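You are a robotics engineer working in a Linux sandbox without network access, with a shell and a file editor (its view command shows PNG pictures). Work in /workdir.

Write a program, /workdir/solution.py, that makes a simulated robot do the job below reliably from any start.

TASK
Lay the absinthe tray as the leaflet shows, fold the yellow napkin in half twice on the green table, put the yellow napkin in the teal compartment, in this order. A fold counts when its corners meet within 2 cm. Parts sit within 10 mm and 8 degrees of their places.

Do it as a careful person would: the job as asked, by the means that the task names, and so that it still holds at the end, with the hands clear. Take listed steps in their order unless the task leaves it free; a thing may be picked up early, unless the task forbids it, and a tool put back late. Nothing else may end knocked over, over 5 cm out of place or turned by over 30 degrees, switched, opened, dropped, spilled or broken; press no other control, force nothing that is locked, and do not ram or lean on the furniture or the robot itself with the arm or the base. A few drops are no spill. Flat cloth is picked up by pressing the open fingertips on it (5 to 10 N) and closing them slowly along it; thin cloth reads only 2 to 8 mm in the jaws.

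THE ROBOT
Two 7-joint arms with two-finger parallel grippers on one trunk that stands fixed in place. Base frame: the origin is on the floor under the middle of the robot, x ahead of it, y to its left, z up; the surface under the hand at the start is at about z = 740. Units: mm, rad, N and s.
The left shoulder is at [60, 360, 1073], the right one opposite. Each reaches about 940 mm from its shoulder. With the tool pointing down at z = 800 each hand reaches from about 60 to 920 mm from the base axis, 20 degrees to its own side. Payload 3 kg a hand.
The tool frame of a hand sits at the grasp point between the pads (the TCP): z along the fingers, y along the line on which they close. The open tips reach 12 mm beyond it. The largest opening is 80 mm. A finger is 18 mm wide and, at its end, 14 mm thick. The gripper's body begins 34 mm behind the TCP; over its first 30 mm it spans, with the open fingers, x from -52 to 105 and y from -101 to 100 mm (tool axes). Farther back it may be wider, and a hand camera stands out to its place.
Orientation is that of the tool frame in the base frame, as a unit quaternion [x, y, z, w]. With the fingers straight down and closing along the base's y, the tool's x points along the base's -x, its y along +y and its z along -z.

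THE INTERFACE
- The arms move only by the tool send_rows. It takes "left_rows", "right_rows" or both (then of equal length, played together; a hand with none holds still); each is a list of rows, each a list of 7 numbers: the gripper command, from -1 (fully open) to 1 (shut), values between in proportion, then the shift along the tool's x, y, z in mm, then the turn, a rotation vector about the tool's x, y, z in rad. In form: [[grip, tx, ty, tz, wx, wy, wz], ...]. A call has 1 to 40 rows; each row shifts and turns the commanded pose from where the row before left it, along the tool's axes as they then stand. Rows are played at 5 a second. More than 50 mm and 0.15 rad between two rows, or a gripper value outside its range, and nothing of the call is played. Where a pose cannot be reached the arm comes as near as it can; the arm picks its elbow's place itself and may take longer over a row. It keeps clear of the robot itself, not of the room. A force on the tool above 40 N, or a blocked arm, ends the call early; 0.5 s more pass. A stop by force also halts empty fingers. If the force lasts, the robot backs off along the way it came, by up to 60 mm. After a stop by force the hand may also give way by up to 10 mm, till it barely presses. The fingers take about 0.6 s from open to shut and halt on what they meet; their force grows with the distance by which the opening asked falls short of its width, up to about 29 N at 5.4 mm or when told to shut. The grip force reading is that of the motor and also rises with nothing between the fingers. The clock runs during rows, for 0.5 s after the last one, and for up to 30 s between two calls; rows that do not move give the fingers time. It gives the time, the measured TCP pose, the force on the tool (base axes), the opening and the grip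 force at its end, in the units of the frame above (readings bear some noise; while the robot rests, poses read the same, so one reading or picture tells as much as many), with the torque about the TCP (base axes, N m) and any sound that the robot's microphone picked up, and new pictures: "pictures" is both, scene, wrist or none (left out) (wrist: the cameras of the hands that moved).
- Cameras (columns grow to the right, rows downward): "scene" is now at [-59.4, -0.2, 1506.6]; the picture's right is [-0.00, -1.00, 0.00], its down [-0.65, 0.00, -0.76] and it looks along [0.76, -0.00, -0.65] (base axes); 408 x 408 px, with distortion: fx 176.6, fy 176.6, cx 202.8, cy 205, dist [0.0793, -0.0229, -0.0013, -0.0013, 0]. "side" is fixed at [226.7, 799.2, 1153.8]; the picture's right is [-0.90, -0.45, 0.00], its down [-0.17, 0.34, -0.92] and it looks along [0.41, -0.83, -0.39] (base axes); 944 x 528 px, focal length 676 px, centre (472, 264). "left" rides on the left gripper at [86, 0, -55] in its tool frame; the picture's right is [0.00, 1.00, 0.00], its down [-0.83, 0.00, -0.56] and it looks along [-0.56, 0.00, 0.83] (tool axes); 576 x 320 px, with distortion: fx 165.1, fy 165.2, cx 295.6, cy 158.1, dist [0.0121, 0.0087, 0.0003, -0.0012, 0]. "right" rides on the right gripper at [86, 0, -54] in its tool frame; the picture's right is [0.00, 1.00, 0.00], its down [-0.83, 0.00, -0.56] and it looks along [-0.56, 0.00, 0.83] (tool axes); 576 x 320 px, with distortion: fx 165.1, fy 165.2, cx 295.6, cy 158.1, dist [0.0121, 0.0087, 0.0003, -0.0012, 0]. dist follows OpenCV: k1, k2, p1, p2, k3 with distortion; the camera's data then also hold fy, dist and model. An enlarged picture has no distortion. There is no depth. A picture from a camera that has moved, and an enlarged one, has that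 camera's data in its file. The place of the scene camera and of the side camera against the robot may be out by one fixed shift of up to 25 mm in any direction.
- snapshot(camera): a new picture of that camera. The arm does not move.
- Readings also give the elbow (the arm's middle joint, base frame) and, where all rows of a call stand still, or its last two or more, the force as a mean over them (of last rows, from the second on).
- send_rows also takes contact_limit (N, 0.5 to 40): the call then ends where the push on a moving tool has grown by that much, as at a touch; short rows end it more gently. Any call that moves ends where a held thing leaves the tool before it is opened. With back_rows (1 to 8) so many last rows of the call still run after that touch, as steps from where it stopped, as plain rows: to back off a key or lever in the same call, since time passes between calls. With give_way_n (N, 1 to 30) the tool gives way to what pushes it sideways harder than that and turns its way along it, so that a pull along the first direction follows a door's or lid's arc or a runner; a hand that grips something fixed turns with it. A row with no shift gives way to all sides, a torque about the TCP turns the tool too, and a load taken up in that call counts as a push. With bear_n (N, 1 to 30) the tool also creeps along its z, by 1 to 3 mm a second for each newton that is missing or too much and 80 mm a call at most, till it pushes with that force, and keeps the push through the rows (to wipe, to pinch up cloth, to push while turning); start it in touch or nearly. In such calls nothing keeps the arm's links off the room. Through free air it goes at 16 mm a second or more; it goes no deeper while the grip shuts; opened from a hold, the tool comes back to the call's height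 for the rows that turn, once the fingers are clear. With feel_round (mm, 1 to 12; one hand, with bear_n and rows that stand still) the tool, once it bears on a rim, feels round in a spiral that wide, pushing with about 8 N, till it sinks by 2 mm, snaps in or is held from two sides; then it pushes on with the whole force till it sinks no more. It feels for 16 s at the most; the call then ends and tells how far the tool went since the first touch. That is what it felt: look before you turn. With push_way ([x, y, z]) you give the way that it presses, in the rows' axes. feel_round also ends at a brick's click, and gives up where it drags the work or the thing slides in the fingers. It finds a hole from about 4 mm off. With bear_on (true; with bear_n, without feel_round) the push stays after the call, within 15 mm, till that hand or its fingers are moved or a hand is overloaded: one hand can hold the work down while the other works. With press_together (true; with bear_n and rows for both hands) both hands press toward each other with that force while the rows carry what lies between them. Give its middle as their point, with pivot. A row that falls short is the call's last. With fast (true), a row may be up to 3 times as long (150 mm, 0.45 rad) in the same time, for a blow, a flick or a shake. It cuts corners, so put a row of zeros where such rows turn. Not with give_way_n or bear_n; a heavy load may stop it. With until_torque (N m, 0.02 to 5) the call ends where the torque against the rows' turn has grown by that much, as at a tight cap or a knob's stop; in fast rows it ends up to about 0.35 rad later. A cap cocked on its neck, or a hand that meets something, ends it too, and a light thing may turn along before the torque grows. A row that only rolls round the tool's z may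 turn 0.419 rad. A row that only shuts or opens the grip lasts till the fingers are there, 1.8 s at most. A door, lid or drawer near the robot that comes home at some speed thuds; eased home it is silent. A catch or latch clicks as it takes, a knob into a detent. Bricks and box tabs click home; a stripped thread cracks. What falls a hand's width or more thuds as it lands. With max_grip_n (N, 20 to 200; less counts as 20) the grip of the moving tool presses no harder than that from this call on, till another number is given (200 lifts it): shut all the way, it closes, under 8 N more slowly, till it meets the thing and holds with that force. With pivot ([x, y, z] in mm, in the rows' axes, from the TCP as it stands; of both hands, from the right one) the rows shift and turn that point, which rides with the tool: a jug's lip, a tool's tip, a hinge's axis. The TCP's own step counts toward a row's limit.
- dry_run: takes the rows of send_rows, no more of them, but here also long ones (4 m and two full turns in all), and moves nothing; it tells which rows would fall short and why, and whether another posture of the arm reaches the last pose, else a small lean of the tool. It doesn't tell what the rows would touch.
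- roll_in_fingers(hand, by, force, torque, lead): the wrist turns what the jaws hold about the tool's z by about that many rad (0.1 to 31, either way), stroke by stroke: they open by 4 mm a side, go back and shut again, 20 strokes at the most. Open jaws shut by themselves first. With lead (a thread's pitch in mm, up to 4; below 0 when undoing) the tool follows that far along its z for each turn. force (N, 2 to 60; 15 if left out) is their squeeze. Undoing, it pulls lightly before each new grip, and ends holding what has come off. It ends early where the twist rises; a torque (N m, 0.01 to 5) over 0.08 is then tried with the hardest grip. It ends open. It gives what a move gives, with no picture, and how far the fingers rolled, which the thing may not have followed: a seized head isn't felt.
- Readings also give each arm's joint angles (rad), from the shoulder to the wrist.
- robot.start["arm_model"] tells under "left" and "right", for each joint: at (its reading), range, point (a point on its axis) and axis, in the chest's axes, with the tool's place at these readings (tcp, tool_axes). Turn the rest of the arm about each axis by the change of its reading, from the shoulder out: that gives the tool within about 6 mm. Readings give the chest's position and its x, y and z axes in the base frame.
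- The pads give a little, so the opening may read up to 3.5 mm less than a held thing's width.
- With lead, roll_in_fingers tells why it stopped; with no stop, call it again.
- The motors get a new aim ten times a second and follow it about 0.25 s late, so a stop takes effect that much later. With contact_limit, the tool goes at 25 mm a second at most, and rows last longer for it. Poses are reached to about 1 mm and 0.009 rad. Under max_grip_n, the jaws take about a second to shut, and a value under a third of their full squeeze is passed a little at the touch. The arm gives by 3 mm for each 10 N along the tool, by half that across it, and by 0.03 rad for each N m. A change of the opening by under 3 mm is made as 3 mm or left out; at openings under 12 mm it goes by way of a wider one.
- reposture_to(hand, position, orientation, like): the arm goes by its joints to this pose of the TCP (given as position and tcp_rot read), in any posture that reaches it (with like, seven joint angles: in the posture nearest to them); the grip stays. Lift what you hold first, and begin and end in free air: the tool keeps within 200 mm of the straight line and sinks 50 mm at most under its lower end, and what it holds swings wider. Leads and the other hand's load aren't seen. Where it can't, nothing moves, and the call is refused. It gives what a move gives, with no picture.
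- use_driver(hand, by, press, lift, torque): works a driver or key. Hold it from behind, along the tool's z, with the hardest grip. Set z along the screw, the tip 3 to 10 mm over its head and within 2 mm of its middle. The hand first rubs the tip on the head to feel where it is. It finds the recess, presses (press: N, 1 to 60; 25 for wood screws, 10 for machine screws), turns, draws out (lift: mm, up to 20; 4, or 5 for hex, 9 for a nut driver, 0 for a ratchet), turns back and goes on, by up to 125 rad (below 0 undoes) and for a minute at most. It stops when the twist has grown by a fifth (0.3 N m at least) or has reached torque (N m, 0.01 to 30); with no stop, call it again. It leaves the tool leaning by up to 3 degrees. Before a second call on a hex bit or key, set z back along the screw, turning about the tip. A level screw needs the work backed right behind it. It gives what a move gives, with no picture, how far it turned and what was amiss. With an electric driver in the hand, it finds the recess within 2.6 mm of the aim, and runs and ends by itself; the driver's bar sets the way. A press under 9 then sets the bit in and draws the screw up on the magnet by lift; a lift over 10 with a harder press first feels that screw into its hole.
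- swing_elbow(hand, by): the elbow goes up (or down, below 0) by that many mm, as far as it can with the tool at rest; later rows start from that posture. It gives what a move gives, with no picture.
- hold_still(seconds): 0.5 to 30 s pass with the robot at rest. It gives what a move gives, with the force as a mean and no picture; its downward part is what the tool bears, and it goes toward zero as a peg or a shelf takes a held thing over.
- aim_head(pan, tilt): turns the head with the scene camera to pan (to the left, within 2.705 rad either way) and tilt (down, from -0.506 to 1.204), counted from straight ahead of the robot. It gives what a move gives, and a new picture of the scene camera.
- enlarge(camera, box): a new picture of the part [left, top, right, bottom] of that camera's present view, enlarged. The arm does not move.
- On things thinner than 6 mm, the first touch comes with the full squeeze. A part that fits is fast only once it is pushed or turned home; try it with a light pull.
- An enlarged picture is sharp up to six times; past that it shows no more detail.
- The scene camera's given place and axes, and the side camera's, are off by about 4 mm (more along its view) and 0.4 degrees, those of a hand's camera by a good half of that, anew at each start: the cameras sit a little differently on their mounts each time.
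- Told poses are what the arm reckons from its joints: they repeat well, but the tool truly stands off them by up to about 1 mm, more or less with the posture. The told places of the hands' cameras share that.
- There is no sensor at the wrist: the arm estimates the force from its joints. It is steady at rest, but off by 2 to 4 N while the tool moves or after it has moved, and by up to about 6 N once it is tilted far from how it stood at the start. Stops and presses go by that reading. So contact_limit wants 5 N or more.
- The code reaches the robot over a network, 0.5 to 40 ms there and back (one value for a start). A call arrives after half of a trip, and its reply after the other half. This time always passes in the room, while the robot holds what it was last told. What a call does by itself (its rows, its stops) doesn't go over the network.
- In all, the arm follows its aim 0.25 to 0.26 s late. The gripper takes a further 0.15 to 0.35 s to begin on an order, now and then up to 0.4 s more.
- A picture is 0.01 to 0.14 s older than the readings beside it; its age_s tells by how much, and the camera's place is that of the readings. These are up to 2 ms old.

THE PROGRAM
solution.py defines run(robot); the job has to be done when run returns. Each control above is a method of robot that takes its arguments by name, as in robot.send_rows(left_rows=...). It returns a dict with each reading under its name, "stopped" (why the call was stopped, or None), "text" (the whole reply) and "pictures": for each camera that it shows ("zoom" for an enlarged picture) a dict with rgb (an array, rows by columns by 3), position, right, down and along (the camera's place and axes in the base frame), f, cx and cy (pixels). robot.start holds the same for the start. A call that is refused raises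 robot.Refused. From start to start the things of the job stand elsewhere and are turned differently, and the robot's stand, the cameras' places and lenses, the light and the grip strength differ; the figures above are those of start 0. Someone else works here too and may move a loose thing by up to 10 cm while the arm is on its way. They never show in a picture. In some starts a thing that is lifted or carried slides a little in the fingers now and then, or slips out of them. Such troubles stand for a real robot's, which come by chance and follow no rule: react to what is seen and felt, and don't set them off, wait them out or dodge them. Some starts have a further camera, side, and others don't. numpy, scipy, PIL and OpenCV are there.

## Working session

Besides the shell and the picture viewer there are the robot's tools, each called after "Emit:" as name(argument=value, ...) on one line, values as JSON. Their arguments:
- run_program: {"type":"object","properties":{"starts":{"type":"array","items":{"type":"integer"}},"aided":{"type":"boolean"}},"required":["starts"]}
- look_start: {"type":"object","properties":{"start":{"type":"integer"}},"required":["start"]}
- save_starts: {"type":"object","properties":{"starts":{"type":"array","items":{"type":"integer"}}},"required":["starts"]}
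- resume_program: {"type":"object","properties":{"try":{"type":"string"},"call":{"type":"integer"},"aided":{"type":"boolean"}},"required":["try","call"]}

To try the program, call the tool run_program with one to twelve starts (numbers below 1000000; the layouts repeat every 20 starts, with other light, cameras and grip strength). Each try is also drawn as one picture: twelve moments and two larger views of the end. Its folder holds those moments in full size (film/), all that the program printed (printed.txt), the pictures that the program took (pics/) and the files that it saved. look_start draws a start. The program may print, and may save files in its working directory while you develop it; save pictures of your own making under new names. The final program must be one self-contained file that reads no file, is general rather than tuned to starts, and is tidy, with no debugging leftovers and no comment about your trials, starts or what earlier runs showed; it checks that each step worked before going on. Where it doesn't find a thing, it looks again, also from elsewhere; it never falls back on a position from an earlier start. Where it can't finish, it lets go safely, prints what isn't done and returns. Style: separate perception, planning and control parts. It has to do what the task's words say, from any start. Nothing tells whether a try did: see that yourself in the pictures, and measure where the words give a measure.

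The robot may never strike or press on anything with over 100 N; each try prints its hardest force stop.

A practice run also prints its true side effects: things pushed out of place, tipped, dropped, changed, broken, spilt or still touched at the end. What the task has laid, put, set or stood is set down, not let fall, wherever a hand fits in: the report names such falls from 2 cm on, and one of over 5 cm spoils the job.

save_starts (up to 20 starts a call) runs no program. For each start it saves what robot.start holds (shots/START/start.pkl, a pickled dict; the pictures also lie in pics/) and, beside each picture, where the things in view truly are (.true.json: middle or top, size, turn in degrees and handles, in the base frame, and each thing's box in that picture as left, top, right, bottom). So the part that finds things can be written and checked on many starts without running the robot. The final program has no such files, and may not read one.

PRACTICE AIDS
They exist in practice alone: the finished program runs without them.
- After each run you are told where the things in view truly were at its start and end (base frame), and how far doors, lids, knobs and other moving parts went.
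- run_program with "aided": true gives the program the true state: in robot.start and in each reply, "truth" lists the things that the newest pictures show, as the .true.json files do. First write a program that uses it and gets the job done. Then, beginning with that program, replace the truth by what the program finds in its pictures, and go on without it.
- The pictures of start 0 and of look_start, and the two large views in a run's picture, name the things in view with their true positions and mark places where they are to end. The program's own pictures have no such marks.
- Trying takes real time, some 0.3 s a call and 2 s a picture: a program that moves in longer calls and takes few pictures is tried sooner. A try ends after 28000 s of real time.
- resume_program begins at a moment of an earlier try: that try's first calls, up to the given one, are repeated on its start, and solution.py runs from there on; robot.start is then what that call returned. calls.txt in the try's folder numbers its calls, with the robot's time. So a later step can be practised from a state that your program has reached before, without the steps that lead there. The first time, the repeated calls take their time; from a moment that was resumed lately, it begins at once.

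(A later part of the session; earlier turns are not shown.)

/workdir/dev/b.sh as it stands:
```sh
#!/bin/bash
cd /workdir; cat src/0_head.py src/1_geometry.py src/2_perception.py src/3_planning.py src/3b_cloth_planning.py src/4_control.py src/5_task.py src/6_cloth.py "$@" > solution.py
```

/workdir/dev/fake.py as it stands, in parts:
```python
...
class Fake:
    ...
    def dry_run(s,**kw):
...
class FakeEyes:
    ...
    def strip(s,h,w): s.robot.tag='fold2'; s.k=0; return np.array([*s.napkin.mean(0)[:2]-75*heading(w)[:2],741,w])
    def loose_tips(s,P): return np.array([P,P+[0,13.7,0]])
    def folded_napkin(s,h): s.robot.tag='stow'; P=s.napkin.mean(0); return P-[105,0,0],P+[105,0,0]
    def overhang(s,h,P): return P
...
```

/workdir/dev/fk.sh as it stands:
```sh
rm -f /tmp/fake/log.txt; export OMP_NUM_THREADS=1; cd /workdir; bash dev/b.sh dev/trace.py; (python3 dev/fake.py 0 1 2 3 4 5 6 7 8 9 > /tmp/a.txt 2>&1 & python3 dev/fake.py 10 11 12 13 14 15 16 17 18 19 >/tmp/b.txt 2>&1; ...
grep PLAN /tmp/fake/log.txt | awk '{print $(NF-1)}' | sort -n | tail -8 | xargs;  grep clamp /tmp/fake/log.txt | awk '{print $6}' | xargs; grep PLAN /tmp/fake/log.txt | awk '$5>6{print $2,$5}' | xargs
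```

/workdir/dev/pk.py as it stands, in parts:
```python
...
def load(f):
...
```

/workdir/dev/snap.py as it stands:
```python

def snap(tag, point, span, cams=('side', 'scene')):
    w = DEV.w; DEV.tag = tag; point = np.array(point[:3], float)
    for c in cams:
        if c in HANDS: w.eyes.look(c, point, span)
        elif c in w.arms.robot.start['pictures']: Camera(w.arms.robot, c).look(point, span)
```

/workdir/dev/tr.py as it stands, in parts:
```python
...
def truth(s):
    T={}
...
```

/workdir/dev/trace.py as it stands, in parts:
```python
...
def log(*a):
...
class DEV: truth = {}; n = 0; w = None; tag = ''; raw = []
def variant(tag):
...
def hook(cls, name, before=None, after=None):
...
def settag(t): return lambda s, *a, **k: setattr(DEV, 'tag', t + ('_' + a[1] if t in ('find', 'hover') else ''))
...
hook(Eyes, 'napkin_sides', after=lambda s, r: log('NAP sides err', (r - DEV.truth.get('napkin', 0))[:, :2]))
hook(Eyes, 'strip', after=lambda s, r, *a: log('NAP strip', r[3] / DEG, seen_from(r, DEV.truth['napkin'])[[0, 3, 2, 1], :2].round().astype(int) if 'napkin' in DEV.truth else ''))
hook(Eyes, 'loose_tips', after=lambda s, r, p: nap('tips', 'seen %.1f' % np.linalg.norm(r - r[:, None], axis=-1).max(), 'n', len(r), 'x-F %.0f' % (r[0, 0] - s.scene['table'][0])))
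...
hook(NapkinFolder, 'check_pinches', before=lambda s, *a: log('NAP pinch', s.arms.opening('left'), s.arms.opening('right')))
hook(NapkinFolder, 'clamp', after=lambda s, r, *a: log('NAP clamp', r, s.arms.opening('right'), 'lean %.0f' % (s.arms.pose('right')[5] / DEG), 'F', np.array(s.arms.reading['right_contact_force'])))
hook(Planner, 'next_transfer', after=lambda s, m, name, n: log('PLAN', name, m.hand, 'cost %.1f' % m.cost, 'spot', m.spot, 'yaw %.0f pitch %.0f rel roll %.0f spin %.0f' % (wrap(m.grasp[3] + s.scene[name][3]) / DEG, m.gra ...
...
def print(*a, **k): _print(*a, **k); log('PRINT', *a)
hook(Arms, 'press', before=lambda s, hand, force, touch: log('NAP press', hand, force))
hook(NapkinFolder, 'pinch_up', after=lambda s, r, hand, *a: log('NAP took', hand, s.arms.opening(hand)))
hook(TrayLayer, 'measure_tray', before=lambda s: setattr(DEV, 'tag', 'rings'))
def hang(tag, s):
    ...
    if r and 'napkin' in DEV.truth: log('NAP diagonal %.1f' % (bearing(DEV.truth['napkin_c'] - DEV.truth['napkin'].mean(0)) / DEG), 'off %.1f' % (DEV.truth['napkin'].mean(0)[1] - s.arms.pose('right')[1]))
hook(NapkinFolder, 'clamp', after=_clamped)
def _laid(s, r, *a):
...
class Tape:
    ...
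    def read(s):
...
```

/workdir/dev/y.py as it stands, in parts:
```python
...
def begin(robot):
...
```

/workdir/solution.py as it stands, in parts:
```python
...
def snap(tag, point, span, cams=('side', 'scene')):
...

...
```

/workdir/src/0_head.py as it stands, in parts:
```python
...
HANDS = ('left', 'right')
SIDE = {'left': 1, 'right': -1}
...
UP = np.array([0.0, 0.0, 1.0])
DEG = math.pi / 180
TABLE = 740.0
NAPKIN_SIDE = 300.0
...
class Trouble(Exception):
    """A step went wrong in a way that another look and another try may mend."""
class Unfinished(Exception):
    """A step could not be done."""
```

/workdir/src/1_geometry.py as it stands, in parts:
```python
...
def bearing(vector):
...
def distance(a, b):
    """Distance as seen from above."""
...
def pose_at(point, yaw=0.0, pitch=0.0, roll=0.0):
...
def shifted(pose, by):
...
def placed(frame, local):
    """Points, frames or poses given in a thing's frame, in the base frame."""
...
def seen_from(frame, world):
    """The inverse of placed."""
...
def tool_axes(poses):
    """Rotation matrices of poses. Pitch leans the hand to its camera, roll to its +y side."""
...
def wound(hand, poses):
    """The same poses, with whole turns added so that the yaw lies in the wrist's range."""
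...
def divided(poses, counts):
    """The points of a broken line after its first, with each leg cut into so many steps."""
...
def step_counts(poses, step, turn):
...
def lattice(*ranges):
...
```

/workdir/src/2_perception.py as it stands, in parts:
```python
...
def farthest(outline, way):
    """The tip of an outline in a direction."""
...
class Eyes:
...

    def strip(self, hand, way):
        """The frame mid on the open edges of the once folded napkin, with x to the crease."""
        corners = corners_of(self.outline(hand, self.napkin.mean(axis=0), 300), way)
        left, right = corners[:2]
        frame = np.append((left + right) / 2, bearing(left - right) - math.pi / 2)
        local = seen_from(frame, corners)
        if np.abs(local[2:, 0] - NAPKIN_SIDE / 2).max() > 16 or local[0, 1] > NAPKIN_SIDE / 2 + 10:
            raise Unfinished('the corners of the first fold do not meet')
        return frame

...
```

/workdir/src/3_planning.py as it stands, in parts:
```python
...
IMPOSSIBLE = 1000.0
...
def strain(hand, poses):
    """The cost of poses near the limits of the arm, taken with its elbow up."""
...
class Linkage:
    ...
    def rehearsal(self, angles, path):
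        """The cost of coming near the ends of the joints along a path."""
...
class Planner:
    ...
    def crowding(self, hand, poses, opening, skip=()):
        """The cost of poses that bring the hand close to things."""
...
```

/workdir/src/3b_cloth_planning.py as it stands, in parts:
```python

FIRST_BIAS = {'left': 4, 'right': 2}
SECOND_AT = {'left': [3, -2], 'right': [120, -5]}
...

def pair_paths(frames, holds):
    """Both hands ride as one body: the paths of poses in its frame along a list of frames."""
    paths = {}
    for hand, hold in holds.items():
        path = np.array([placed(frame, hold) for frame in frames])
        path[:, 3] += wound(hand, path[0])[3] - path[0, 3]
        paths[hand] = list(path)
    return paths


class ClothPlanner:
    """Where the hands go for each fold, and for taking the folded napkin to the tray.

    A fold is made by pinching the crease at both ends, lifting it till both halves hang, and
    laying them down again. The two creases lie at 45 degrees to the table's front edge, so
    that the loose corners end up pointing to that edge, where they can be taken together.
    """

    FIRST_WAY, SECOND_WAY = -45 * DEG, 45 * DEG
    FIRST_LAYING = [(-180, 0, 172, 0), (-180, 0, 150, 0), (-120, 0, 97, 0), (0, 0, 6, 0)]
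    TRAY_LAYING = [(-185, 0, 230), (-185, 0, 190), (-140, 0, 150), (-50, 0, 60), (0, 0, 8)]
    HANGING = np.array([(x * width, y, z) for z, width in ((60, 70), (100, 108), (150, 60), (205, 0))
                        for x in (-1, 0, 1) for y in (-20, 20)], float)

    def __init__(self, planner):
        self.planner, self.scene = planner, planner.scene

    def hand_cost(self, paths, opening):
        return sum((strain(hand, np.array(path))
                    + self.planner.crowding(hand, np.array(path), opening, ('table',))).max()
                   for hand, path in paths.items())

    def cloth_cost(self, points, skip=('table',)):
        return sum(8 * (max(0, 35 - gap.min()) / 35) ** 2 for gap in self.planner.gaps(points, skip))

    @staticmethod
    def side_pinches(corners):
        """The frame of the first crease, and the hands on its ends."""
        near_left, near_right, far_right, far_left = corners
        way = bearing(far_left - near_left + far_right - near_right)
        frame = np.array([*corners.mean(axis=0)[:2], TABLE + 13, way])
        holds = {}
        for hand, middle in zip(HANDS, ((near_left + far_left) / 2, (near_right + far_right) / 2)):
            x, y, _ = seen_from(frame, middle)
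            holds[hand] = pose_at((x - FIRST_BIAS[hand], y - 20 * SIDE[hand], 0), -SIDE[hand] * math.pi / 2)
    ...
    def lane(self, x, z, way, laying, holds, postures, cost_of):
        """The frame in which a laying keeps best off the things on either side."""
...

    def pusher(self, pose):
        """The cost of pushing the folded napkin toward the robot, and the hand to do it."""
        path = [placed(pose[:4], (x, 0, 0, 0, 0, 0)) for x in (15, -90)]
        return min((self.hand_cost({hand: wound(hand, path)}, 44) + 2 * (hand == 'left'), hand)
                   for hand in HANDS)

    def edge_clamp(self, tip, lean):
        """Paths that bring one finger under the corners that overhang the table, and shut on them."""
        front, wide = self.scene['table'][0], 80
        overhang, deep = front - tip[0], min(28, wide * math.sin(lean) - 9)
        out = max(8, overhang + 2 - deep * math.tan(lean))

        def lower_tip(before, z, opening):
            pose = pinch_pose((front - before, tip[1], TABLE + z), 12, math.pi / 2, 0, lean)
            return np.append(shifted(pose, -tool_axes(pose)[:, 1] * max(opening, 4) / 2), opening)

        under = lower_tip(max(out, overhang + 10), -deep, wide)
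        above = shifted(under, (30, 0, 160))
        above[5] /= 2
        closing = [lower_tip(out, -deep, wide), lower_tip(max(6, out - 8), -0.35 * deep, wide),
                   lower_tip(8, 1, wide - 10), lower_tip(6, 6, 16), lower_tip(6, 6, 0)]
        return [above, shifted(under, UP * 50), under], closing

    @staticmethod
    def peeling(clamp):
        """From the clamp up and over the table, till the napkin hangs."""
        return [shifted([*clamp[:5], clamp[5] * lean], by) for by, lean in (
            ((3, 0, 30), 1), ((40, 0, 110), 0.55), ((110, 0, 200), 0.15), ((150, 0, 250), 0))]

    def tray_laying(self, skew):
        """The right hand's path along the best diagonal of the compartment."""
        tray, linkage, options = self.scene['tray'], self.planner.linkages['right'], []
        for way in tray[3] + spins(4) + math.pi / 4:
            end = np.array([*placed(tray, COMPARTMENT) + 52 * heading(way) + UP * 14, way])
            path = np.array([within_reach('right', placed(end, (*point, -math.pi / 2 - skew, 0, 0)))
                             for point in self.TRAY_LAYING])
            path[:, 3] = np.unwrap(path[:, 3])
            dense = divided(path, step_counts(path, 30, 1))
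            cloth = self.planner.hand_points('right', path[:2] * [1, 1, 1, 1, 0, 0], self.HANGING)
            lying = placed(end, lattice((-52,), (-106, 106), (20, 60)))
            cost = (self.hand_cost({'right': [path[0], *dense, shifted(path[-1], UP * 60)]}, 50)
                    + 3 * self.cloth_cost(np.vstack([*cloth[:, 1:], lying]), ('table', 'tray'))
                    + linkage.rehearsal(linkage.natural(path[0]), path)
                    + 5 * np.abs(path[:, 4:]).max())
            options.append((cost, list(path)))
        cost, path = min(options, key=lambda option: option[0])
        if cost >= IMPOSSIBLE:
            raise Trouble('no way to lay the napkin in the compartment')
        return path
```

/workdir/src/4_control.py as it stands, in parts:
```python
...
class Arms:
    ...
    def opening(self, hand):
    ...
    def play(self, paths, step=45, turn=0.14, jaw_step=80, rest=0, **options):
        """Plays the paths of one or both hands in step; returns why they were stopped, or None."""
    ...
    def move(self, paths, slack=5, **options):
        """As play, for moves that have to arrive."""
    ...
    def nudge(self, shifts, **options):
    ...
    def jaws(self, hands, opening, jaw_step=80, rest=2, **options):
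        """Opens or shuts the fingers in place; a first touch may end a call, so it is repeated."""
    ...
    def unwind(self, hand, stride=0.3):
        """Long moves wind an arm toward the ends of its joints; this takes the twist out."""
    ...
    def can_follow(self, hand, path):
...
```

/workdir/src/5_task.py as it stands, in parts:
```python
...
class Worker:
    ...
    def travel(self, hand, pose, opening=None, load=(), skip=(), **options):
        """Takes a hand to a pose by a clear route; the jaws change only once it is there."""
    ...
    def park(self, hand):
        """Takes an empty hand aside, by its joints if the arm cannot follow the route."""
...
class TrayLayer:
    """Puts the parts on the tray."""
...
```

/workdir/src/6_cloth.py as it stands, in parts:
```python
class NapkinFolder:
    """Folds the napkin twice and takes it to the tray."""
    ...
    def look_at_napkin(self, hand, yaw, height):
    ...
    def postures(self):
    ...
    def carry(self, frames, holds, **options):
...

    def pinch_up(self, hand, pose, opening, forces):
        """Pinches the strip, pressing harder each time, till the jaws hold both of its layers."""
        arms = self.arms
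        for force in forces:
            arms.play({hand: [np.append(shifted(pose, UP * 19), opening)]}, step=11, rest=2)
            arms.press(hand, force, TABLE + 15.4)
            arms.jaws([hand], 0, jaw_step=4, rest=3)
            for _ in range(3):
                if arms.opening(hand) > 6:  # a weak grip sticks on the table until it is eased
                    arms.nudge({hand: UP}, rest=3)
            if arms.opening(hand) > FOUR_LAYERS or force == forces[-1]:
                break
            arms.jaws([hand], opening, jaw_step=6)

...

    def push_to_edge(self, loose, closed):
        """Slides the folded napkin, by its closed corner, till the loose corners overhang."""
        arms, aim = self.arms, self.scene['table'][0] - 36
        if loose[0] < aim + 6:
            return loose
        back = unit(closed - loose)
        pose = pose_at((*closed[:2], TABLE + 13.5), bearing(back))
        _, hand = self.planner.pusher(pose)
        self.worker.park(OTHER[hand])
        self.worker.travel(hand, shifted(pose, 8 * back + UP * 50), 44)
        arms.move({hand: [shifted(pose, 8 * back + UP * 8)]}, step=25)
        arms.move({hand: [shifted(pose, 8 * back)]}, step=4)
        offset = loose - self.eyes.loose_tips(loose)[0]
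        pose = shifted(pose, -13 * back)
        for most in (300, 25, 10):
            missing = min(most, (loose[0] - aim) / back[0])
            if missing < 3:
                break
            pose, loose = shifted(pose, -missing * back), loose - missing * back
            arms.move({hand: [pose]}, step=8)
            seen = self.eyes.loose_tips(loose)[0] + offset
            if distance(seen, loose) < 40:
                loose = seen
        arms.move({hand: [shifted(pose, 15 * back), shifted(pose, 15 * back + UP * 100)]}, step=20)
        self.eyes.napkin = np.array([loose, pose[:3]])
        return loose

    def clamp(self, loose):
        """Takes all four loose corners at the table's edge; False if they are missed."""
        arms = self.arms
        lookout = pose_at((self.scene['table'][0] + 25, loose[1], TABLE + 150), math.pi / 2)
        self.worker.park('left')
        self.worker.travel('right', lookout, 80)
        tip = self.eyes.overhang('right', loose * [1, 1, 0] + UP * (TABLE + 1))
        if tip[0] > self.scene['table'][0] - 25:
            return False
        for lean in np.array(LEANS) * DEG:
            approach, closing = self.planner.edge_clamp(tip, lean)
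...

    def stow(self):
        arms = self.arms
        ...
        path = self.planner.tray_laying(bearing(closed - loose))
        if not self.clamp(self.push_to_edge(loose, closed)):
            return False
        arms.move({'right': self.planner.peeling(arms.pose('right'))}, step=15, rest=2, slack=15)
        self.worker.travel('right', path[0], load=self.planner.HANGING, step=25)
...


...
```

```bash
cd /workdir; mkdir -p old; cp -r src old/src_tent; python3 - <<'E'
p='src/3b_cloth_planning.py'; s=open(p).read()
a=s.index("FIRST_BIAS"); b=s.index("def pair_paths")
s=s[:a]+'''FIRST_BIAS = {'left': 1, 'right': 2}
LEANS = [32, 27, 22, 19, 16]
TUNE = dict(overhang=26, inset=18, pitch=12, short=0, lean=0, low=5)


'''+s[b:]
s=s.replace("FIRST_WAY, SECOND_WAY = -45 * DEG, 45 * DEG","FIRST_WAY, SECOND_WAY = -90 * DEG, 45 * DEG")
s=s.replace("    TRAY_LAYING =","""    SECOND_LAYING = [(-30, 0, 300, 0), (-30, 0, 280, 0), (30, 0, 227, 0), (170, 0, 130, 0)]
    TURNING_OVER = [(125, 0, 135, 0), (80, 0, 112, 0), (50, 0, 70, 0)]
    TRAY_LAYING =""")
s=s.replace('''        return sum((strain(hand, np.array(path))
                    + self.planner.crowding(hand, np.array(path), opening, ('table',))).max()
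                   for hand, path in paths.items())
''','''        cost = 0
        for hand, path in paths.items():
            path = np.array([path[0], *path])
            path = divided(path, step_counts(path, 30, 1))
            cost += (strain(hand, path) + self.planner.crowding(hand, path, opening, ('table',))).max()
        return cost
''')
a=s.index("    @staticmethod\n    def crease_pinches"); b=s.index("    def pusher")
s=s[:a]+'''    def lane(self, xs, way, laying, holds, postures, cost_of):
        """The frame in which a laying keeps best off the things on either side."""
        options = []
        for end in lattice(self.scene['table'][0] + xs, range(-200, 201, 20), (TABLE + 13,), (way,)):
            options.append((cost_of(end) + abs(end[1] + 40) / 100, end))
        bound, best = IMPOSSIBLE, None
        for cost, end in sorted(options, key=lambda option: option[0]):
            if cost < bound:
                paths = pair_paths(placed(end, laying), holds)
                cost += self.hand_cost(paths, 30) + sum(
                    self.planner.linkages[hand].rehearsal(angles, [pose, *paths[hand]])
                    for hand, (pose, angles) in postures.items())
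                if cost < bound:
                    bound, best = cost, end
        if best is None:
            raise Unfinished('there is no room to fold the napkin')
        return best

    def first_lane(self, holds, postures):
        def cost_of(end):
            clamps = {hand: [pose_at((self.scene['table'][0], end[1] + 57 + 58 * side, TABLE + 15),
                                     -side * math.pi / 2, 0.2, -0.4 * side)] for hand, side in SIDE.items()}
            return (self.hand_cost(clamps, 80)
                    + self.cloth_cost(placed(end, lattice(range(-200, 26, 25), range(-155, 156, 31), (-8,)))))
        xs = np.array([NAPKIN_SIDE / 2 + 1 - TUNE['overhang']])
        return self.lane(xs, self.FIRST_WAY, self.FIRST_LAYING, holds, postures, cost_of)

    def second_lane(self, holds, postures):
        def cost_of(end):
            closed = placed(end, (152, -76, 0))
            clamp = pose_at((self.scene['table'][0], closed[1], TABLE + 15), math.pi / 2, 0, 0.4)
            return (self.pusher(pose_at(closed))[0] + self.hand_cost({'right': [clamp]}, 44)
                    + (end[0] - self.scene['table'][0]) / 80
                    + self.cloth_cost(placed(end, lattice(range(-40, 186, 25), (-85, 85), (-10,)))))
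        laying = [*self.SECOND_LAYING, *self.TURNING_OVER, (20, 0, 5, 0)]
        return self.lane(np.arange(90, 211, 40), self.SECOND_WAY, laying, holds, postures, cost_of)

'''+s[b:]
s=s.replace('''    def edge_clamp(self, tip, lean):''','''    def edge_clamp(self, hand, tip, lean, pitch=0.0):''')
s=s.replace('''        front, wide = self.scene['table'][0], 80''','''        front, side, wide = self.scene['table'][0], SIDE[hand], 80''')
s=s.replace('''12, math.pi / 2, 0, lean)
            return np.append(shifted(pose, -tool_axes(pose)[:, 1] * max(opening, 4) / 2), opening)''','''12,
                              -side * math.pi / 2, pitch, -side * lean)
            return np.append(shifted(pose, side * tool_axes(pose)[:, 1] * max(opening, 4) / 2), opening)''')
s=s.replace('''    def peeling(clamp):''','''    def peeling(clamp, height):''').replace("((150, 0, 250), 0))]","((150, 0, height), 0))]")
s=s.replace('''            dense = divided(path, step_counts(path, 30, 1))
''','').replace("[path[0], *dense, shifted","[*path, shifted")
open(p,'w').write(s)

p='src/6_cloth.py'; s=open(p).read()
a=s.index("    def pinch_up"); b=s.index("    def push_to_edge")
s=s[:a]+'''    def clamp(self, tips, pitch, thinnest):
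        """Takes what overhangs the table's edge, each hand at its tip; False if it is missed."""
        arms = self.arms
        for lean in np.array(LEANS) * DEG:
            clamps = {hand: self.planner.edge_clamp(hand, tip, lean, pitch) for hand, tip in tips.items()}
            if all(arms.can_follow(hand, shifted(approach + closing, (-5, 0, 0)))
                   for hand, (approach, closing) in clamps.items()):
                break
        else:
            raise Trouble('the napkin cannot be reached at the edge of the table')
        approach, closing = ({hand: clamp[part] for hand, clamp in clamps.items()} for part in (0, 1))
        arms.move(approach, step=25)
        arms.play(closing, step=4, jaw_step=6)
        arms.play({hand: path[-1:] for hand, path in closing.items()}, step=4, jaw_step=6, rest=4)
        if all(arms.opening(hand) > thinnest for hand in tips):
            return True
        arms.play({hand: closing[hand][::-1] + approach[hand][::-1] for hand in tips},
                  step=10, jaw_step=10)
        return False

    def fold_second(self):
        arms, planner = self.arms, self.planner
        self.look_at_napkin('left', 0, 330)
        strip, width = self.eyes.strip('left')
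        tips = {hand: placed(strip, (0, side * (width / 2 - TUNE['inset']), 0)) for hand, side in SIDE.items()}
        for hand, side in SIDE.items():
            self.worker.travel(hand, pose_at((strip[0] + 60, tips[hand][1] + 25 * side, TABLE + 170),
                                             -side * math.pi / 2, TUNE['pitch'] * DEG), 80)
        if not self.clamp(tips, TUNE['pitch'] * DEG, 1.0):
            return False
        arms.move({hand: planner.peeling(arms.pose(hand), 300) for hand in HANDS}, step=15, rest=2, slack=15)
        frame, holds = self.holds(0)
        end = planner.second_lane(holds, self.postures())
        laying = placed(end, planner.SECOND_LAYING)
        self.carry(laying[:1], holds, step=20, turn=0.07, rest=3)
        self.carry(laying[1:], holds, step=20)
        end = self.eyes.strip_end(end)
        self.carry(placed(end, planner.TURNING_OVER), holds, step=15)
        end = self.eyes.strip_end(end)
        flap = self.scene['table'][0] - strip[0] - 6 + TUNE['short']
        self.carry(placed(end, [(flap + 8, 0, 30, 0), (flap, 0, TUNE['low'], 0)]), holds, step=10)
        arms.jaws(HANDS, 70, jaw_step=15, rest=2)
        arms.nudge({hand: UP * 60 for hand in HANDS}, step=15)
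        arms.nudge({hand: UP * 120 for hand in HANDS})
        self.eyes.napkin = placed(end, lattice((0, 150), (-75, 75), (-10,)))
        return True

'''+s[b:]
a=s.index("    def clamp(self, loose)"); b=s.index("    def stow")
s=s[:a]+'''    def take_corners(self, loose):
        """Takes all four loose corners at the table's edge; False if they are missed."""
        lookout = pose_at((self.scene['table'][0] + 25, loose[1], TABLE + 150), math.pi / 2)
        self.worker.park('left')
        self.worker.travel('right', lookout, 80)
        tip = self.eyes.overhang('right', loose * [1, 1, 0] + UP * (TABLE + 1))
        return tip[0] < self.scene['table'][0] - 25 and self.clamp({'right': tip}, 0, 2.5)

'''+s[b:]
s=s.replace("self.clamp(self.push_to_edge(","self.take_corners(self.push_to_edge(").replace("peeling(arms.pose('right'))","peeling(arms.pose('right'), 250)")
open(p,'w').write(s)

p='src/2_perception.py'; s=open(p).read()
a=s.index("    def strip(self"); b=s.index("    def loose_tips")
s=s[:a]+'''    def strip(self, hand):
        """The frame mid on the near end of the once folded napkin, x along it; and its width."""
        outline = self.outline(hand, self.napkin.mean(axis=0), 400)
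        front = self.scene['table'][0]
        cuts = np.array([[f(outline[np.abs(outline[:, 0] - front - x) < 3, 1]) for f in (np.max, np.min)]
                         for x in (10, 200)])
        way = math.atan2(cuts[1].mean() - cuts[0].mean(), 190)
        frame = np.array([front + 10, cuts[0].mean(), TABLE + 1, way])
        far = seen_from(frame, outline)
        far = np.median(far[(np.abs(far[:, 1]) < 55) & (far[:, 0] > 100), 0])
        return placed(frame, (far - 303, 0, 0, 0)), cuts[0, 0] - cuts[0, 1]

    def strip_end(self, expected):
        """The frame mid on the end of the strip that has been laid down first."""
        corners = {}
        for hand, side in SIDE.items():
            point = placed(expected, (0, 76 * side, -11))
            corners[hand] = farthest(self.outline(hand, point, 150), expected[3] + side * 135 * DEG)
        self.seen_corners = corners
        middle = (corners['left'] + corners['right']) / 2
        return np.array([*middle[:2], expected[2], bearing(corners['left'] - corners['right']) - math.pi / 2])

'''+s[b:]
open(p,'w').write(s)

p='dev/trace.py'; s=open(p).read()
s=s.replace("""log('NAP strip', r[3] / DEG, seen_from(r, DEV.truth['napkin'])""","""log('NAP strip', r[0][3] / DEG, 'w %.1f hang %.1f' % (r[1], s.scene['table'][0] - r[0][0]), seen_from(r[0], DEV.truth['napkin'])""")
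s=s.replace("hook(NapkinFolder, 'pinch_up', after=lambda s, r, hand, *a: log('NAP took', hand, s.arms.opening(hand)))\n","""hook(Eyes, 'strip_end', before=settag('B'), after=lambda s, r, e: log('NAP B', seen_from(e, r)[:2], '%.1f' % ((r[3] - e[3]) / DEG), 'w %.1f' % distance(*s.seen_corners.values()), seen_from(r, DEV.truth['napkin'])[[0, 3, 2, 1]].round().astype(int) if 'napkin' in DEV.truth else ''))\n""")
s=s.replace("log('NAP clamp', r, s.arms.opening('right'),","log('NAP clamp', r, *[s.arms.opening(h) for h in a[0]],").replace("hook(NapkinFolder, 'clamp', after=_clamped)","hook(NapkinFolder, 'take_corners', after=_clamped)")
open(p,'w').write(s)
E
cat > dev/z.py <<'E'

# ---- cloth-only harness with real perception
def skip_tray(stow=True):
    TrayLayer.lay_next = lambda self: True; DEV.skip = ['cube']
    if not stow:
        def stow_(self):
            self.look_at_napkin('right', 0, 300); self.eyes.folded_napkin('right'); return True
        NapkinFolder.stow = stow_
def film(cams=('side',), span=330):
    def after(s, r, paths, **k):
        if DEV.filming and len(paths) == 2: snap('film', (s.pose('left') + s.pose('right'))[:3] / 2 * [1, 1, .5] + [0, 0, 370], span, cams)
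    DEV.filming = False; hook(Arms, 'play', after=after)
    hook(Eyes, 'strip', after=lambda *a: setattr(DEV, 'filming', True))
E
cat > dev/z2.py <<'E'
def setup():
    skip_tray(False); v = variant('z2'); film()
E
sed -i "s/def strip(s,h,w): .*/def strip(s,h): s.robot.tag='fold2'; return np.array([s.scene['table'][0]-26,s.napkin.mean(0)[1],741,0.]),150\n    def strip_end(s,e): return e/" dev/fake.py
python3 - <<'E'
import pickle
print([k for k in range(20) if 'side' in pickle.load(open('/workdir/shots/%d/start.pkl'%k,'rb'))['pictures']])
E
bash dev/fk.sh; grep LANE /tmp/fake/log.txt | awk '{print $3,$4}' | xargs
```

```text
[0, 1, 2, 3, 4, 5, 6, 7, 8, 9, 10, 11, 12, 13, 14, 15, 16, 17, 18, 19]
Not done: the first fold, the second fold, putting the napkin in the teal compartment (there is no room to fold the napkin)
0 calls 98 rows 958 rep 12 dev 7  j1/3/5 max [1.16 0.72 0.66] 3s
Not done: the first fold, the second fold, putting the napkin in the teal compartment (there is no room to fold the napkin)
1 calls 112 rows 1064 rep 12 dev 5  j1/3/5 max [0.75 0.57 0.7 ] 6s
Not done: the first fold, the second fold, putting the napkin in the teal compartment (there is no room to fold the napkin)
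2 calls 72 rows 768 rep 9 dev 7 saucer:0.37(r6) glass:0.38(l7) spoon:0.39(l7) j1/3/5 max [1.76 1.46 1.25] 3s
Not done: the first fold, the second fold, putting the napkin in the teal compartment (there is no room to fold the napkin)
3 calls 86 rows 910 rep 16 dev 6 carafe:0.37(r4) saucer:0.29(r6) spoon:0.28(l7) j1/3/5 max [2.02 1.44 1.26] 8s
Not done: the first fold, the second fold, putting the napkin in the teal compartment (there is no room to fold the napkin)
4 calls 112 rows 1100 rep 6 dev 6 cube:0.37(r2) j1/3/5 max [1.2  0.64 0.68] 6s
Not done: the first fold, the second fold, putting the napkin in the teal compartment (there is no room to fold the napkin)
5 calls 84 rows 825 rep 9 dev 6  j1/3/5 max [1.24 0.84 0.84] 3s
6 calls 131 rows 1678 rep 16 dev 6 fold2:0.01(l6) j1/3/5 max [1.51 1.33 1.14] 9s
Not done: the first fold, the second fold, putting the napkin in the teal compartment (there is no room to fold the napkin)
7 calls 79 rows 782 rep 8 dev 8 carafe:0.38(r4) j1/3/5 max [1.16 0.92 1.1 ] 2s
   SHORT stow right [ 1.64  1.04 -1.18  1.92 -1.96 -0.58  1.48] [480.84  -6.97 827.24]
Looking again: the right hand fell short
   SHORT stow right [ 1.67  0.99 -1.24  1.91 -2.06 -0.58  1.55] [494.59  -8.31 866.  ]
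   SHORT stow right [ 1.69  0.97 -1.28  1.96 -2.1  -0.58  1.61] [498.96 -35.2  876.68]
   big reposture stow right [ 1.71  0.94 -1.32  1.93 -2.18 -0.58  1.66] [ 380. -540. 1050.]
8 calls 173 rows 2046 rep 18 dev 334 fold2:0.01(l6) stow:0.00(r6) j1/3/5 max [1.72 1.32 2.18] 7s
Not done: the first fold, the second fold, putting the napkin in the teal compartment (there is no room to fold the napkin)
9 calls 93 rows 932 rep 6 dev 5  j1/3/5 max [1.04 0.89 0.72] 7s
Not done: the first fold, the second fold, putting the napkin in the teal compartment (there is no room to fold the napkin)
10 calls 84 rows 848 rep 13 dev 6  j1/3/5 max [1.51 0.89 1.05] 3s
11 calls 157 rows 1917 rep 12 dev 6 cube:0.36(r2) fold2:0.02(l6) j1/3/5 max [1.11 0.59 1.77] 8s
Not done: the first fold, the second fold, putting the napkin in the teal compartment (there is no room to fold the napkin)
12 calls 71 rows 754 rep 14 dev 6 carafe:0.33(r4) spoon:0.36(r2) cube:0.39(r4) j1/3/5 max [1.22 0.94 0.92] 4s
Not done: the first fold, the second fold, putting the napkin in the teal compartment (there is no room to fold the napkin)
13 calls 100 rows 994 rep 16 dev 5 carafe:0.36(r4) saucer:0.23(r6) spoon:0.38(l7) j1/3/5 max [1.88 1.43 1.28] 7s
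Not done: the first fold, the second fold, putting the napkin in the teal compartment (there is no room to fold the napkin)
14 calls 84 rows 883 rep 13 dev 5 carafe:0.34(r6) saucer:0.39(r7) j1/3/5 max [1.56 1.16 0.99] 4s
15 calls 142 rows 1764 rep 12 dev 5 cube:0.36(r2) fold2:0.02(l6) j1/3/5 max [1.23 0.62 1.75] 7s
Not done: the first fold, the second fold, putting the napkin in the teal compartment (there is no room to fold the napkin)
16 calls 70 rows 662 rep 7 dev 7  j1/3/5 max [1.32 0.76 0.96] 2s
Not done: the first fold, the second fold, putting the napkin in the teal compartment (there is no room to fold the napkin)
17 calls 91 rows 882 rep 11 dev 7  j1/3/5 max [1.35 0.85 1.23] 4s
Not done: the first fold, the second fold, putting the napkin in the teal compartment (there is no room to fold the napkin)
18 calls 98 rows 974 rep 14 dev 7 spoon:0.39(r4) j1/3/5 max [1.17 0.7  1.05] 6s
Not done: the first fold, the second fold, putting the napkin in the teal compartment (there is no room to fold the napkin)
19 calls 91 rows 894 rep 7 dev 5  j1/3/5 max [1.04 0.79 0.82] 3s
2.3 2.3 2.4 2.6 3.5 3.6 3.9 4.0
lean 32 lean 32 lean 32 lean 32 32
saucer 6.1 cube 17.7 spoon 9.4 spoon 6.1 carafe 9.7 cube 12.1 cube 10.0 cube 7.8 cube 7.9 saucer 6.1
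470.00 [595.,-40.] 470.00 [560.,-60.] 470.00 [595.,-40.] 470.00 [560.,-60.] 470.00 [595.,-40.] 470.00 [560.,-20.] 470.00 [595.,-40.] 470.00 [560.,-60.]
```

```bash
cd /workdir; cat > dev/y4.py <<'E'
import re
def trial(robot):
    v = variant('y4'); w, f = begin(robot); arms = w.arms
    for F in ((270, 320), (370, 420, 470))[v % 2]:
      for y in (-40, 40, 120):
        w.scene['table'][0] = F
        for pitch in (0, 6, 12):
            tips = {h: np.array([F - 26, y + 58 * s, 741]) for h, s in SIDE.items()}
            r = arms.play({h: [wound(h, pose_at((F + 34, tips[h][1] + 25 * s, 930), -s * math.pi / 2, pitch * DEG))] for h, s in SIDE.items()})
            for h in HANDS: arms.unwind(h)
            out = []
            for lean in (32, 27, 22, 16):
                rows = {}
                for h in HANDS:
                    a, c = f.planner.edge_clamp(h, tips[h], lean * DEG, pitch * DEG); rows[h + '_rows'] = arms.rows(np.array([np.append(arms.pose(h), 80), *a, *c]))
                t = robot.dry_run(**rows)['text']
                out.append('%d:%s' % (lean, 'ok' if 'fall short' not in t else '/'.join(l[0] + re.sub(r'.*?short: row ([\d, ]+)\(row \d+: (.{0,40}?);? short by ([\d.]+).*', r'[\1\2 \3]', l).replace('the arm would meet ', '')[:60] for l in t.split('\n') if 'fall short' in l)))
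            log(F, y, pitch, ' '.join(out))
E
bash dev/b.sh dev/trace.py dev/snap.py dev/y.py dev/y4.py
```

```text
(no output)
```

Emit:
run_program(starts=[581,584], aided=true)

```text
start 581: the program ran to its end; ended at 34 s after 139 calls; force stops 0; side effects: none; picture: runs/072_start581/film.png
truly, at the start (base frame, mm): walnut serving tray middle [505.0, -369.0, 751.0], turned -168.0 degrees; corked water carafe middle [699.0, 450.0, 794.0], turned -124.0 degrees; green-rimmed saucer middle [469.0, 252.0, 749.0], turned -116.0 degrees; absinthe glass middle [608.0, 264.0, 803.0], turned -152.0 degrees; slotted spoon middle [464.0, 412.0, 760.0], turned 166.0 degrees; sugar cube middle [714.0, 240.0, 748.0], turned 143.0 degrees; yellow napkin middle [516.0, 4.0, 740.0], its own corners [[353.0, 154.0, 741.0], [366.0, -148.0, 741.0], [670.0, -140.0, 741.0], [656.0, 162.0, 741.0]], 100% lying open; green table top [670.0, 0.0, 740.0], turned -90.0 degrees; teal compartment top [491.0, -305.0, 746.0], turned -168.0 degrees; leaflet middle [812.0, -128.0, 873.0], turned -93.0 degrees
truly, at the end (base frame, mm): walnut serving tray middle [505.0, -369.0, 751.0], turned -168.0 degrees; corked water carafe middle [699.0, 450.0, 794.0], turned -124.0 degrees; green-rimmed saucer middle [469.0, 252.0, 749.0], turned -116.0 degrees; absinthe glass middle [608.0, 264.0, 803.0], turned -152.0 degrees; slotted spoon middle [464.0, 412.0, 760.0], turned 166.0 degrees; sugar cube middle [714.0, 240.0, 748.0], turned 143.0 degrees; yellow napkin middle [516.0, 4.0, 740.0], its own corners [[353.0, 154.0, 741.0], [366.0, -148.0, 741.0], [670.0, -140.0, 741.0], [656.0, 162.0, 741.0]], 100% lying open; green table top [670.0, 0.0, 740.0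], turned -90.0 degrees; teal compartment top [491.0, -305.0, 746.0], turned -168.0 degrees; spoon rest middle [482.0, 408.0, 749.0], turned -104.0 degrees; leaflet middle [812.0, -128.0, 873.0], turned -93.0 degrees

start 584: the program ran to its end; ended at 33 s after 103 calls; force stops 0; side effects: none; picture: runs/072_start584/film.png
truly, at the start (base frame, mm): walnut serving tray middle [656.0, -367.0, 751.0], turned -104.0 degrees; corked water carafe middle [804.0, 340.0, 794.0], turned -155.0 degrees; green-rimmed saucer middle [481.0, 226.0, 749.0], turned 16.0 degrees; absinthe glass middle [694.0, 286.0, 803.0], turned -21.0 degrees; slotted spoon middle [551.0, 387.0, 760.0], turned 178.0 degrees; sugar cube middle [593.0, 308.0, 748.0], turned 170.0 degrees; yellow napkin middle [616.0, 4.0, 740.0], its own corners [[453.0, 154.0, 741.0], [466.0, -148.0, 741.0], [770.0, -141.0, 741.0], [756.0, 162.0, 741.0]], 100% lying open; green table top [770.0, 0.0, 740.0], turned -90.0 degrees; teal compartment top [591.0, -351.0, 746.0], turned -104.0 degrees; spoon rest middle [570.0, 386.0, 749.0], turned -92.0 degrees; leaflet middle [883.0, 65.0, 873.0], turned -88.0 degrees
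truly, at the end (base frame, mm): walnut serving tray middle [656.0, -367.0, 751.0], turned -104.0 degrees; corked water carafe middle [804.0, 340.0, 794.0], turned -155.0 degrees; green-rimmed saucer middle [481.0, 226.0, 749.0], turned 16.0 degrees; absinthe glass middle [694.0, 286.0, 803.0], turned -21.0 degrees; slotted spoon middle [551.0, 387.0, 760.0], turned 178.0 degrees; sugar cube middle [593.0, 308.0, 748.0], turned 170.0 degrees; yellow napkin middle [616.0, 4.0, 740.0], its own corners [[453.0, 154.0, 741.0], [466.0, -148.0, 741.0], [770.0, -141.0, 741.0], [756.0, 162.0, 741.0]], 100% lying open; green table top [770.0, 0.0, 740.0], turned -90.0 degrees; teal compartment top [591.0, -351.0, 746.0], turned -104.0 degrees; spoon rest middle [570.0, 386.0, 749.0], turned -92.0 degrees
```

```bash
cd /workdir; cat runs/072*/log.txt | sed "s/the robot's body/B/g; s/ #.*//" | cut -c1-230
```

```text
370 -40 0 32:ok 27:ok 22:ok 16:ok
370 -40 6 32:ok 27:ok 22:ok 16:ok
370 -40 12 32:ok 27:l[7, 8 the other arm 15.0] 22:ok 16:ok
370 40 0 32:ok 27:ok 22:ok 16:ok
370 40 6 32:ok 27:ok 22:ok 16:ok
370 40 12 32:ok 27:ok 22:ok 16:ok
370 120 0 32:ok 27:ok 22:ok 16:ok
370 120 6 32:ok 27:ok 22:ok 16:ok
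370 120 12 32:ok 27:l[3 the other arm 10.0] 22:ok 16:ok
420 -40 0 32:ok 27:ok 22:ok 16:ok
420 -40 6 32:ok 27:ok 22:ok 16:ok
420 -40 12 32:ok 27:ok 22:ok 16:ok
420 40 0 32:ok 27:ok 22:ok 16:ok
420 40 6 32:ok 27:ok 22:ok 16:ok
420 40 12 32:ok 27:ok 22:ok 16:ok
420 120 0 32:ok 27:ok 22:ok 16:ok
420 120 6 32:ok 27:ok 22:ok 16:ok
420 120 12 32:ok 27:ok 22:ok 16:ok
470 -40 0 32:ok 27:ok 22:ok 16:ok
470 -40 6 32:ok 27:ok 22:ok 16:ok
470 -40 12 32:ok 27:ok 22:ok 16:ok
470 40 0 32:ok 27:ok 22:ok 16:ok
470 40 6 32:ok 27:ok 22:ok 16:ok
470 40 12 32:ok 27:ok 22:ok 16:ok
470 120 0 32:ok 27:ok 22:ok 16:ok
470 120 6 32:ok 27:ok 22:ok 16:ok
470 120 12 32:ok 27:ok 22:ok 16:ok
270 -40 0 32:l[3, 4, 7, 8 B 21.0]/r[3, 4, 7, 8 B 21.0] 27:l[3 B 14.0]/r[3 B 14.0] 22:ok 16:ok
270 -40 6 32:l[3, 4, 7, 8 B 21.0]/r[3, 4, 5, 7, 8 B 21.0] 27:l[3, 4 B 14.0]/r[3, 4 B 14.0] 22:ok 16:ok
270 -40 12 32:l[3, 4, 7, 8 B 24.0]/r[3, 4, 7, 8 B 22.0] 27:l[3, 4 B 16.0]/r[3, 4 B 15.0] 22:l[3 B 3.0] 16:ok
270 40 0 32:l[3, 4, 7, 8 B 21.0]/r[3, 4, 8 B 20.0] 27:l[3, 4 B 14.0]/r[3 B 12.0] 22:ok 16:ok
270 40 6 32:l[3, 4, 7, 8 B 21.0]/r[3, 4, 7, 8 B 21.0] 27:l[3, 4 B 14.0]/r[3, 4 B 14.0] 22:ok 16:ok
270 40 12 32:l[3, 4, 7, 8 B 22.0]/r[3, 4, 7, 8 B 22.0] 27:l[3, 4 B 15.0]/r[3, 4 B 15.0] 22:ok 16:ok
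270 120 0 32:l[1, 2, 3, 4, 5, 6, 7, 8 B 19.0]/r[3, 4, 7, 8 B 20.0] 27:l[1, 2, 3, 4, 5, 6, 7, 8 the other arm 14.0]/r[3 B 12.0] 22:l[1, 2, 3, 4, 5, 6, 7, 8 B 6.0] 16:l[2, 3, 4, 5, 6, 7, 8 B 100.0]
270 120 6 32:l[1, 2, 3, 4, 5, 6, 7, 8 B 30.0]/r[3, 4, 7, 8 B 21.0] 27:l[1, 2, 3, 4, 5, 6, 7, 8 B 29.0]/r[3 B 14.0] 22:l[1, 2, 3, 4, 5, 6, 7, 8 B 25.0] 16:l[1, 2, 3, 4, 5, 6, 7, 8 B 17.0]
270 120 12 32:l[1, 2, 3, 4, 5, 6, 7, 8 B 35.0]/r[3, 4, 7, 8 B 22.0] 27:l[1, 2, 3, 4, 5, 6, 7, 8 B 36.0]/r[3 B 15.0] 22:l[1, 2, 3, 4, 5, 6, 7, 8 B 33.0] 16:l[1, 2, 3, 4, 5, 6, 7, 8 B 30.0]
320 -40 0 32:ok 27:ok 22:ok 16:ok
320 -40 6 32:ok 27:ok 22:ok 16:ok
320 -40 12 32:ok 27:ok 22:ok 16:l[8 the other arm 4.0]
320 40 0 32:ok 27:ok 22:ok 16:ok
320 40 6 32:ok 27:ok 22:ok 16:ok
320 40 12 32:ok 27:ok 22:ok 16:ok
320 120 0 32:ok 27:ok 22:ok 16:ok
320 120 6 32:ok 27:ok 22:ok 16:ok
320 120 12 32:ok 27:ok 22:ok 16:ok
```

```bash
cd /workdir; python3 - <<'E'
p='src/3b_cloth_planning.py'; s=open(p).read()
s=s.replace("-side * math.pi / 2, 0.2, -0.4 * side)]","-side * math.pi / 2)]").replace("tip, lean, pitch=0.0","tip, lean").replace("-side * math.pi / 2, pitch, -side * lean)","-side * math.pi / 2, 0, -side * lean)").replace(" pitch=12,","")
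open(p,'w').write(s)
p='src/6_cloth.py'; s=open(p).read()
s=s.replace("def clamp(self, tips, pitch, thinnest)","def clamp(self, tips, thinnest)").replace("tip, lean, pitch)","tip, lean)").replace("-side * math.pi / 2, TUNE['pitch'] * DEG), 80)","-side * math.pi / 2), 80)").replace("tips, TUNE['pitch'] * DEG, 1.0","tips, 1.0").replace("{'right': tip}, 0, 2.5","{'right': tip}, 2.5")
open(p,'w').write(s)
E
bash dev/fk.sh | cut -c1-150; grep LANE /tmp/fake/log.txt | awk '{print $3,$4}' | xargs
cat > dev/z2.py <<'E'
def setup():
    skip_tray(False); v = variant('z2'); film(); LEANS[:] = [(32, 22)[v % 2], 16]; log('VARIANT', LEANS[0])
E
bash dev/b.sh dev/trace.py dev/snap.py dev/z.py dev/z2.py
```

```text
0 calls 142 rows 1720 rep 15 dev 7 fold1:0.36(r4) fold2:0.38(r4) j1/3/5 max [1.24 0.72 2.07] 5s
1 calls 156 rows 1817 rep 17 dev 5 fold2:0.32(r4) j1/3/5 max [0.99 0.62 2.04] 9s
2 calls 116 rows 1531 rep 13 dev 7 saucer:0.37(r6) glass:0.38(l7) spoon:0.39(l7) j1/3/5 max [1.76 1.46 2.09] 6s
3 calls 130 rows 1678 rep 22 dev 6 carafe:0.37(r4) saucer:0.29(r6) spoon:0.28(l7) fold1:0.36(r4) fold2:0.39(r4) j1/3/5 max [2.02 1.44 2.07] 11s
4 calls 157 rows 1873 rep 11 dev 6 cube:0.37(r2) stow:0.35(r4) j1/3/5 max [1.2  0.64 2.09] 10s
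5 calls 129 rows 1607 rep 12 dev 6  j1/3/5 max [1.24 0.84 2.1 ] 5s
6 calls 133 rows 1751 rep 18 dev 6  j1/3/5 max [1.4  1.33 2.23] 11s
7 calls 124 rows 1555 rep 14 dev 8 carafe:0.38(r4) fold1:0.38(r4) fold2:0.39(r4) j1/3/5 max [1.3  0.92 2.25] 4s
8 calls 156 rows 1875 rep 14 dev 5  j1/3/5 max [1.22 0.71 2.12] 8s
9 calls 138 rows 1699 rep 10 dev 5 fold1:0.36(r4) fold2:0.38(r4) j1/3/5 max [1.24 0.89 2.07] 9s
10 calls 129 rows 1624 rep 20 dev 6 fold1:0.35(r4) fold2:0.32(l4) j1/3/5 max [1.51 0.89 1.98] 5s
11 calls 157 rows 1919 rep 12 dev 6 cube:0.36(r2) j1/3/5 max [1.05 0.59 2.18] 9s
12 calls 115 rows 1524 rep 26 dev 6 carafe:0.33(r4) spoon:0.36(r2) cube:0.39(r4) fold1:0.38(r4) fold2:0.33(l4) stow:0.32(r7) j1/3/5 max [1.22 0.94 2. 
13 calls 145 rows 1770 rep 22 dev 5 carafe:0.36(r4) saucer:0.23(r6) spoon:0.38(l7) fold1:0.36(r4) fold2:0.39(r4) j1/3/5 max [1.88 1.43 2.08] 11s
14 calls 128 rows 1657 rep 17 dev 5 carafe:0.34(r6) saucer:0.39(r7) j1/3/5 max [1.56 1.16 2.08] 6s
15 calls 142 rows 1754 rep 12 dev 5 cube:0.36(r2) j1/3/5 max [1.12 0.62 2.19] 9s
16 calls 114 rows 1425 rep 15 dev 7 fold1:0.38(r4) fold2:0.33(l4) j1/3/5 max [1.32 0.76 2.  ] 4s
17 calls 135 rows 1642 rep 17 dev 7  j1/3/5 max [1.35 0.85 2.23] 7s
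18 calls 142 rows 1735 rep 18 dev 7 spoon:0.39(r4) fold2:0.32(r4) j1/3/5 max [1.18 0.7  2.04] 8s
19 calls 136 rows 1669 rep 11 dev 5  j1/3/5 max [1.04 0.79 2.09] 5s
2.6 2.7 2.7 3.2 3.7 4.6 4.7 4.9
lean lean 32 32 lean lean 32 32 lean 32 lean 32 lean lean 32 32 lean 32 lean 32 lean 32 lean 32 lean 32 lean 32 lean 32 lean 32 lean 32 lean 32 lean 3
saucer 6.1 cube 17.7 spoon 9.4 spoon 6.1 carafe 9.7 cube 12.1 cube 10.0 cube 7.8 cube 7.9 saucer 6.1
270.00 [395.,-60.] 370.00 [495.,-40.] 270.00 [360.,-20.] 370.00 [460.,-20.] 470.00 [595.,-20.] 320.00 [445.,-40.] 470.00 [560.,-40.] 320.00 [410.,-20.] 420.00 [545.,-40.] 420.00 [510.,-20.] 270.00 [395.,-40.] 270.00 [360.,-20.] 370.00 [495.,-40.] 370.00 [495.,-40.] 370.00 [460.,-20.] 370.00 [460.,-20.] 420.00 [545.,-40.] 420.00 [510.,-40.] 420.00 [545.,-40.] 420.00 [510.,-40.] 420.00 [545.,-40.] 420.00 [510.,-40.] 470.00 [595.,-20.] 470.00 [560.,-40.] 270.00 [395.,-40.] 270.00 [360.,-20.] 470.00 [595.,-20.] 470.00 [560.,0.] 420.00 [545.,0.] 420.00 [510.,60.] 370.00 [495.,20.] 370.00 [460.,40.] 320.00 [445.,-40.] 320.00 [410.,-20.] 470.00 [595.,-40.] 470.00 [560.,-40.] 420.00 [545.,-40.] 420.00 [510.,-40.] 370.00 [495.,-40.] 370.00 [460.,-20.]
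```

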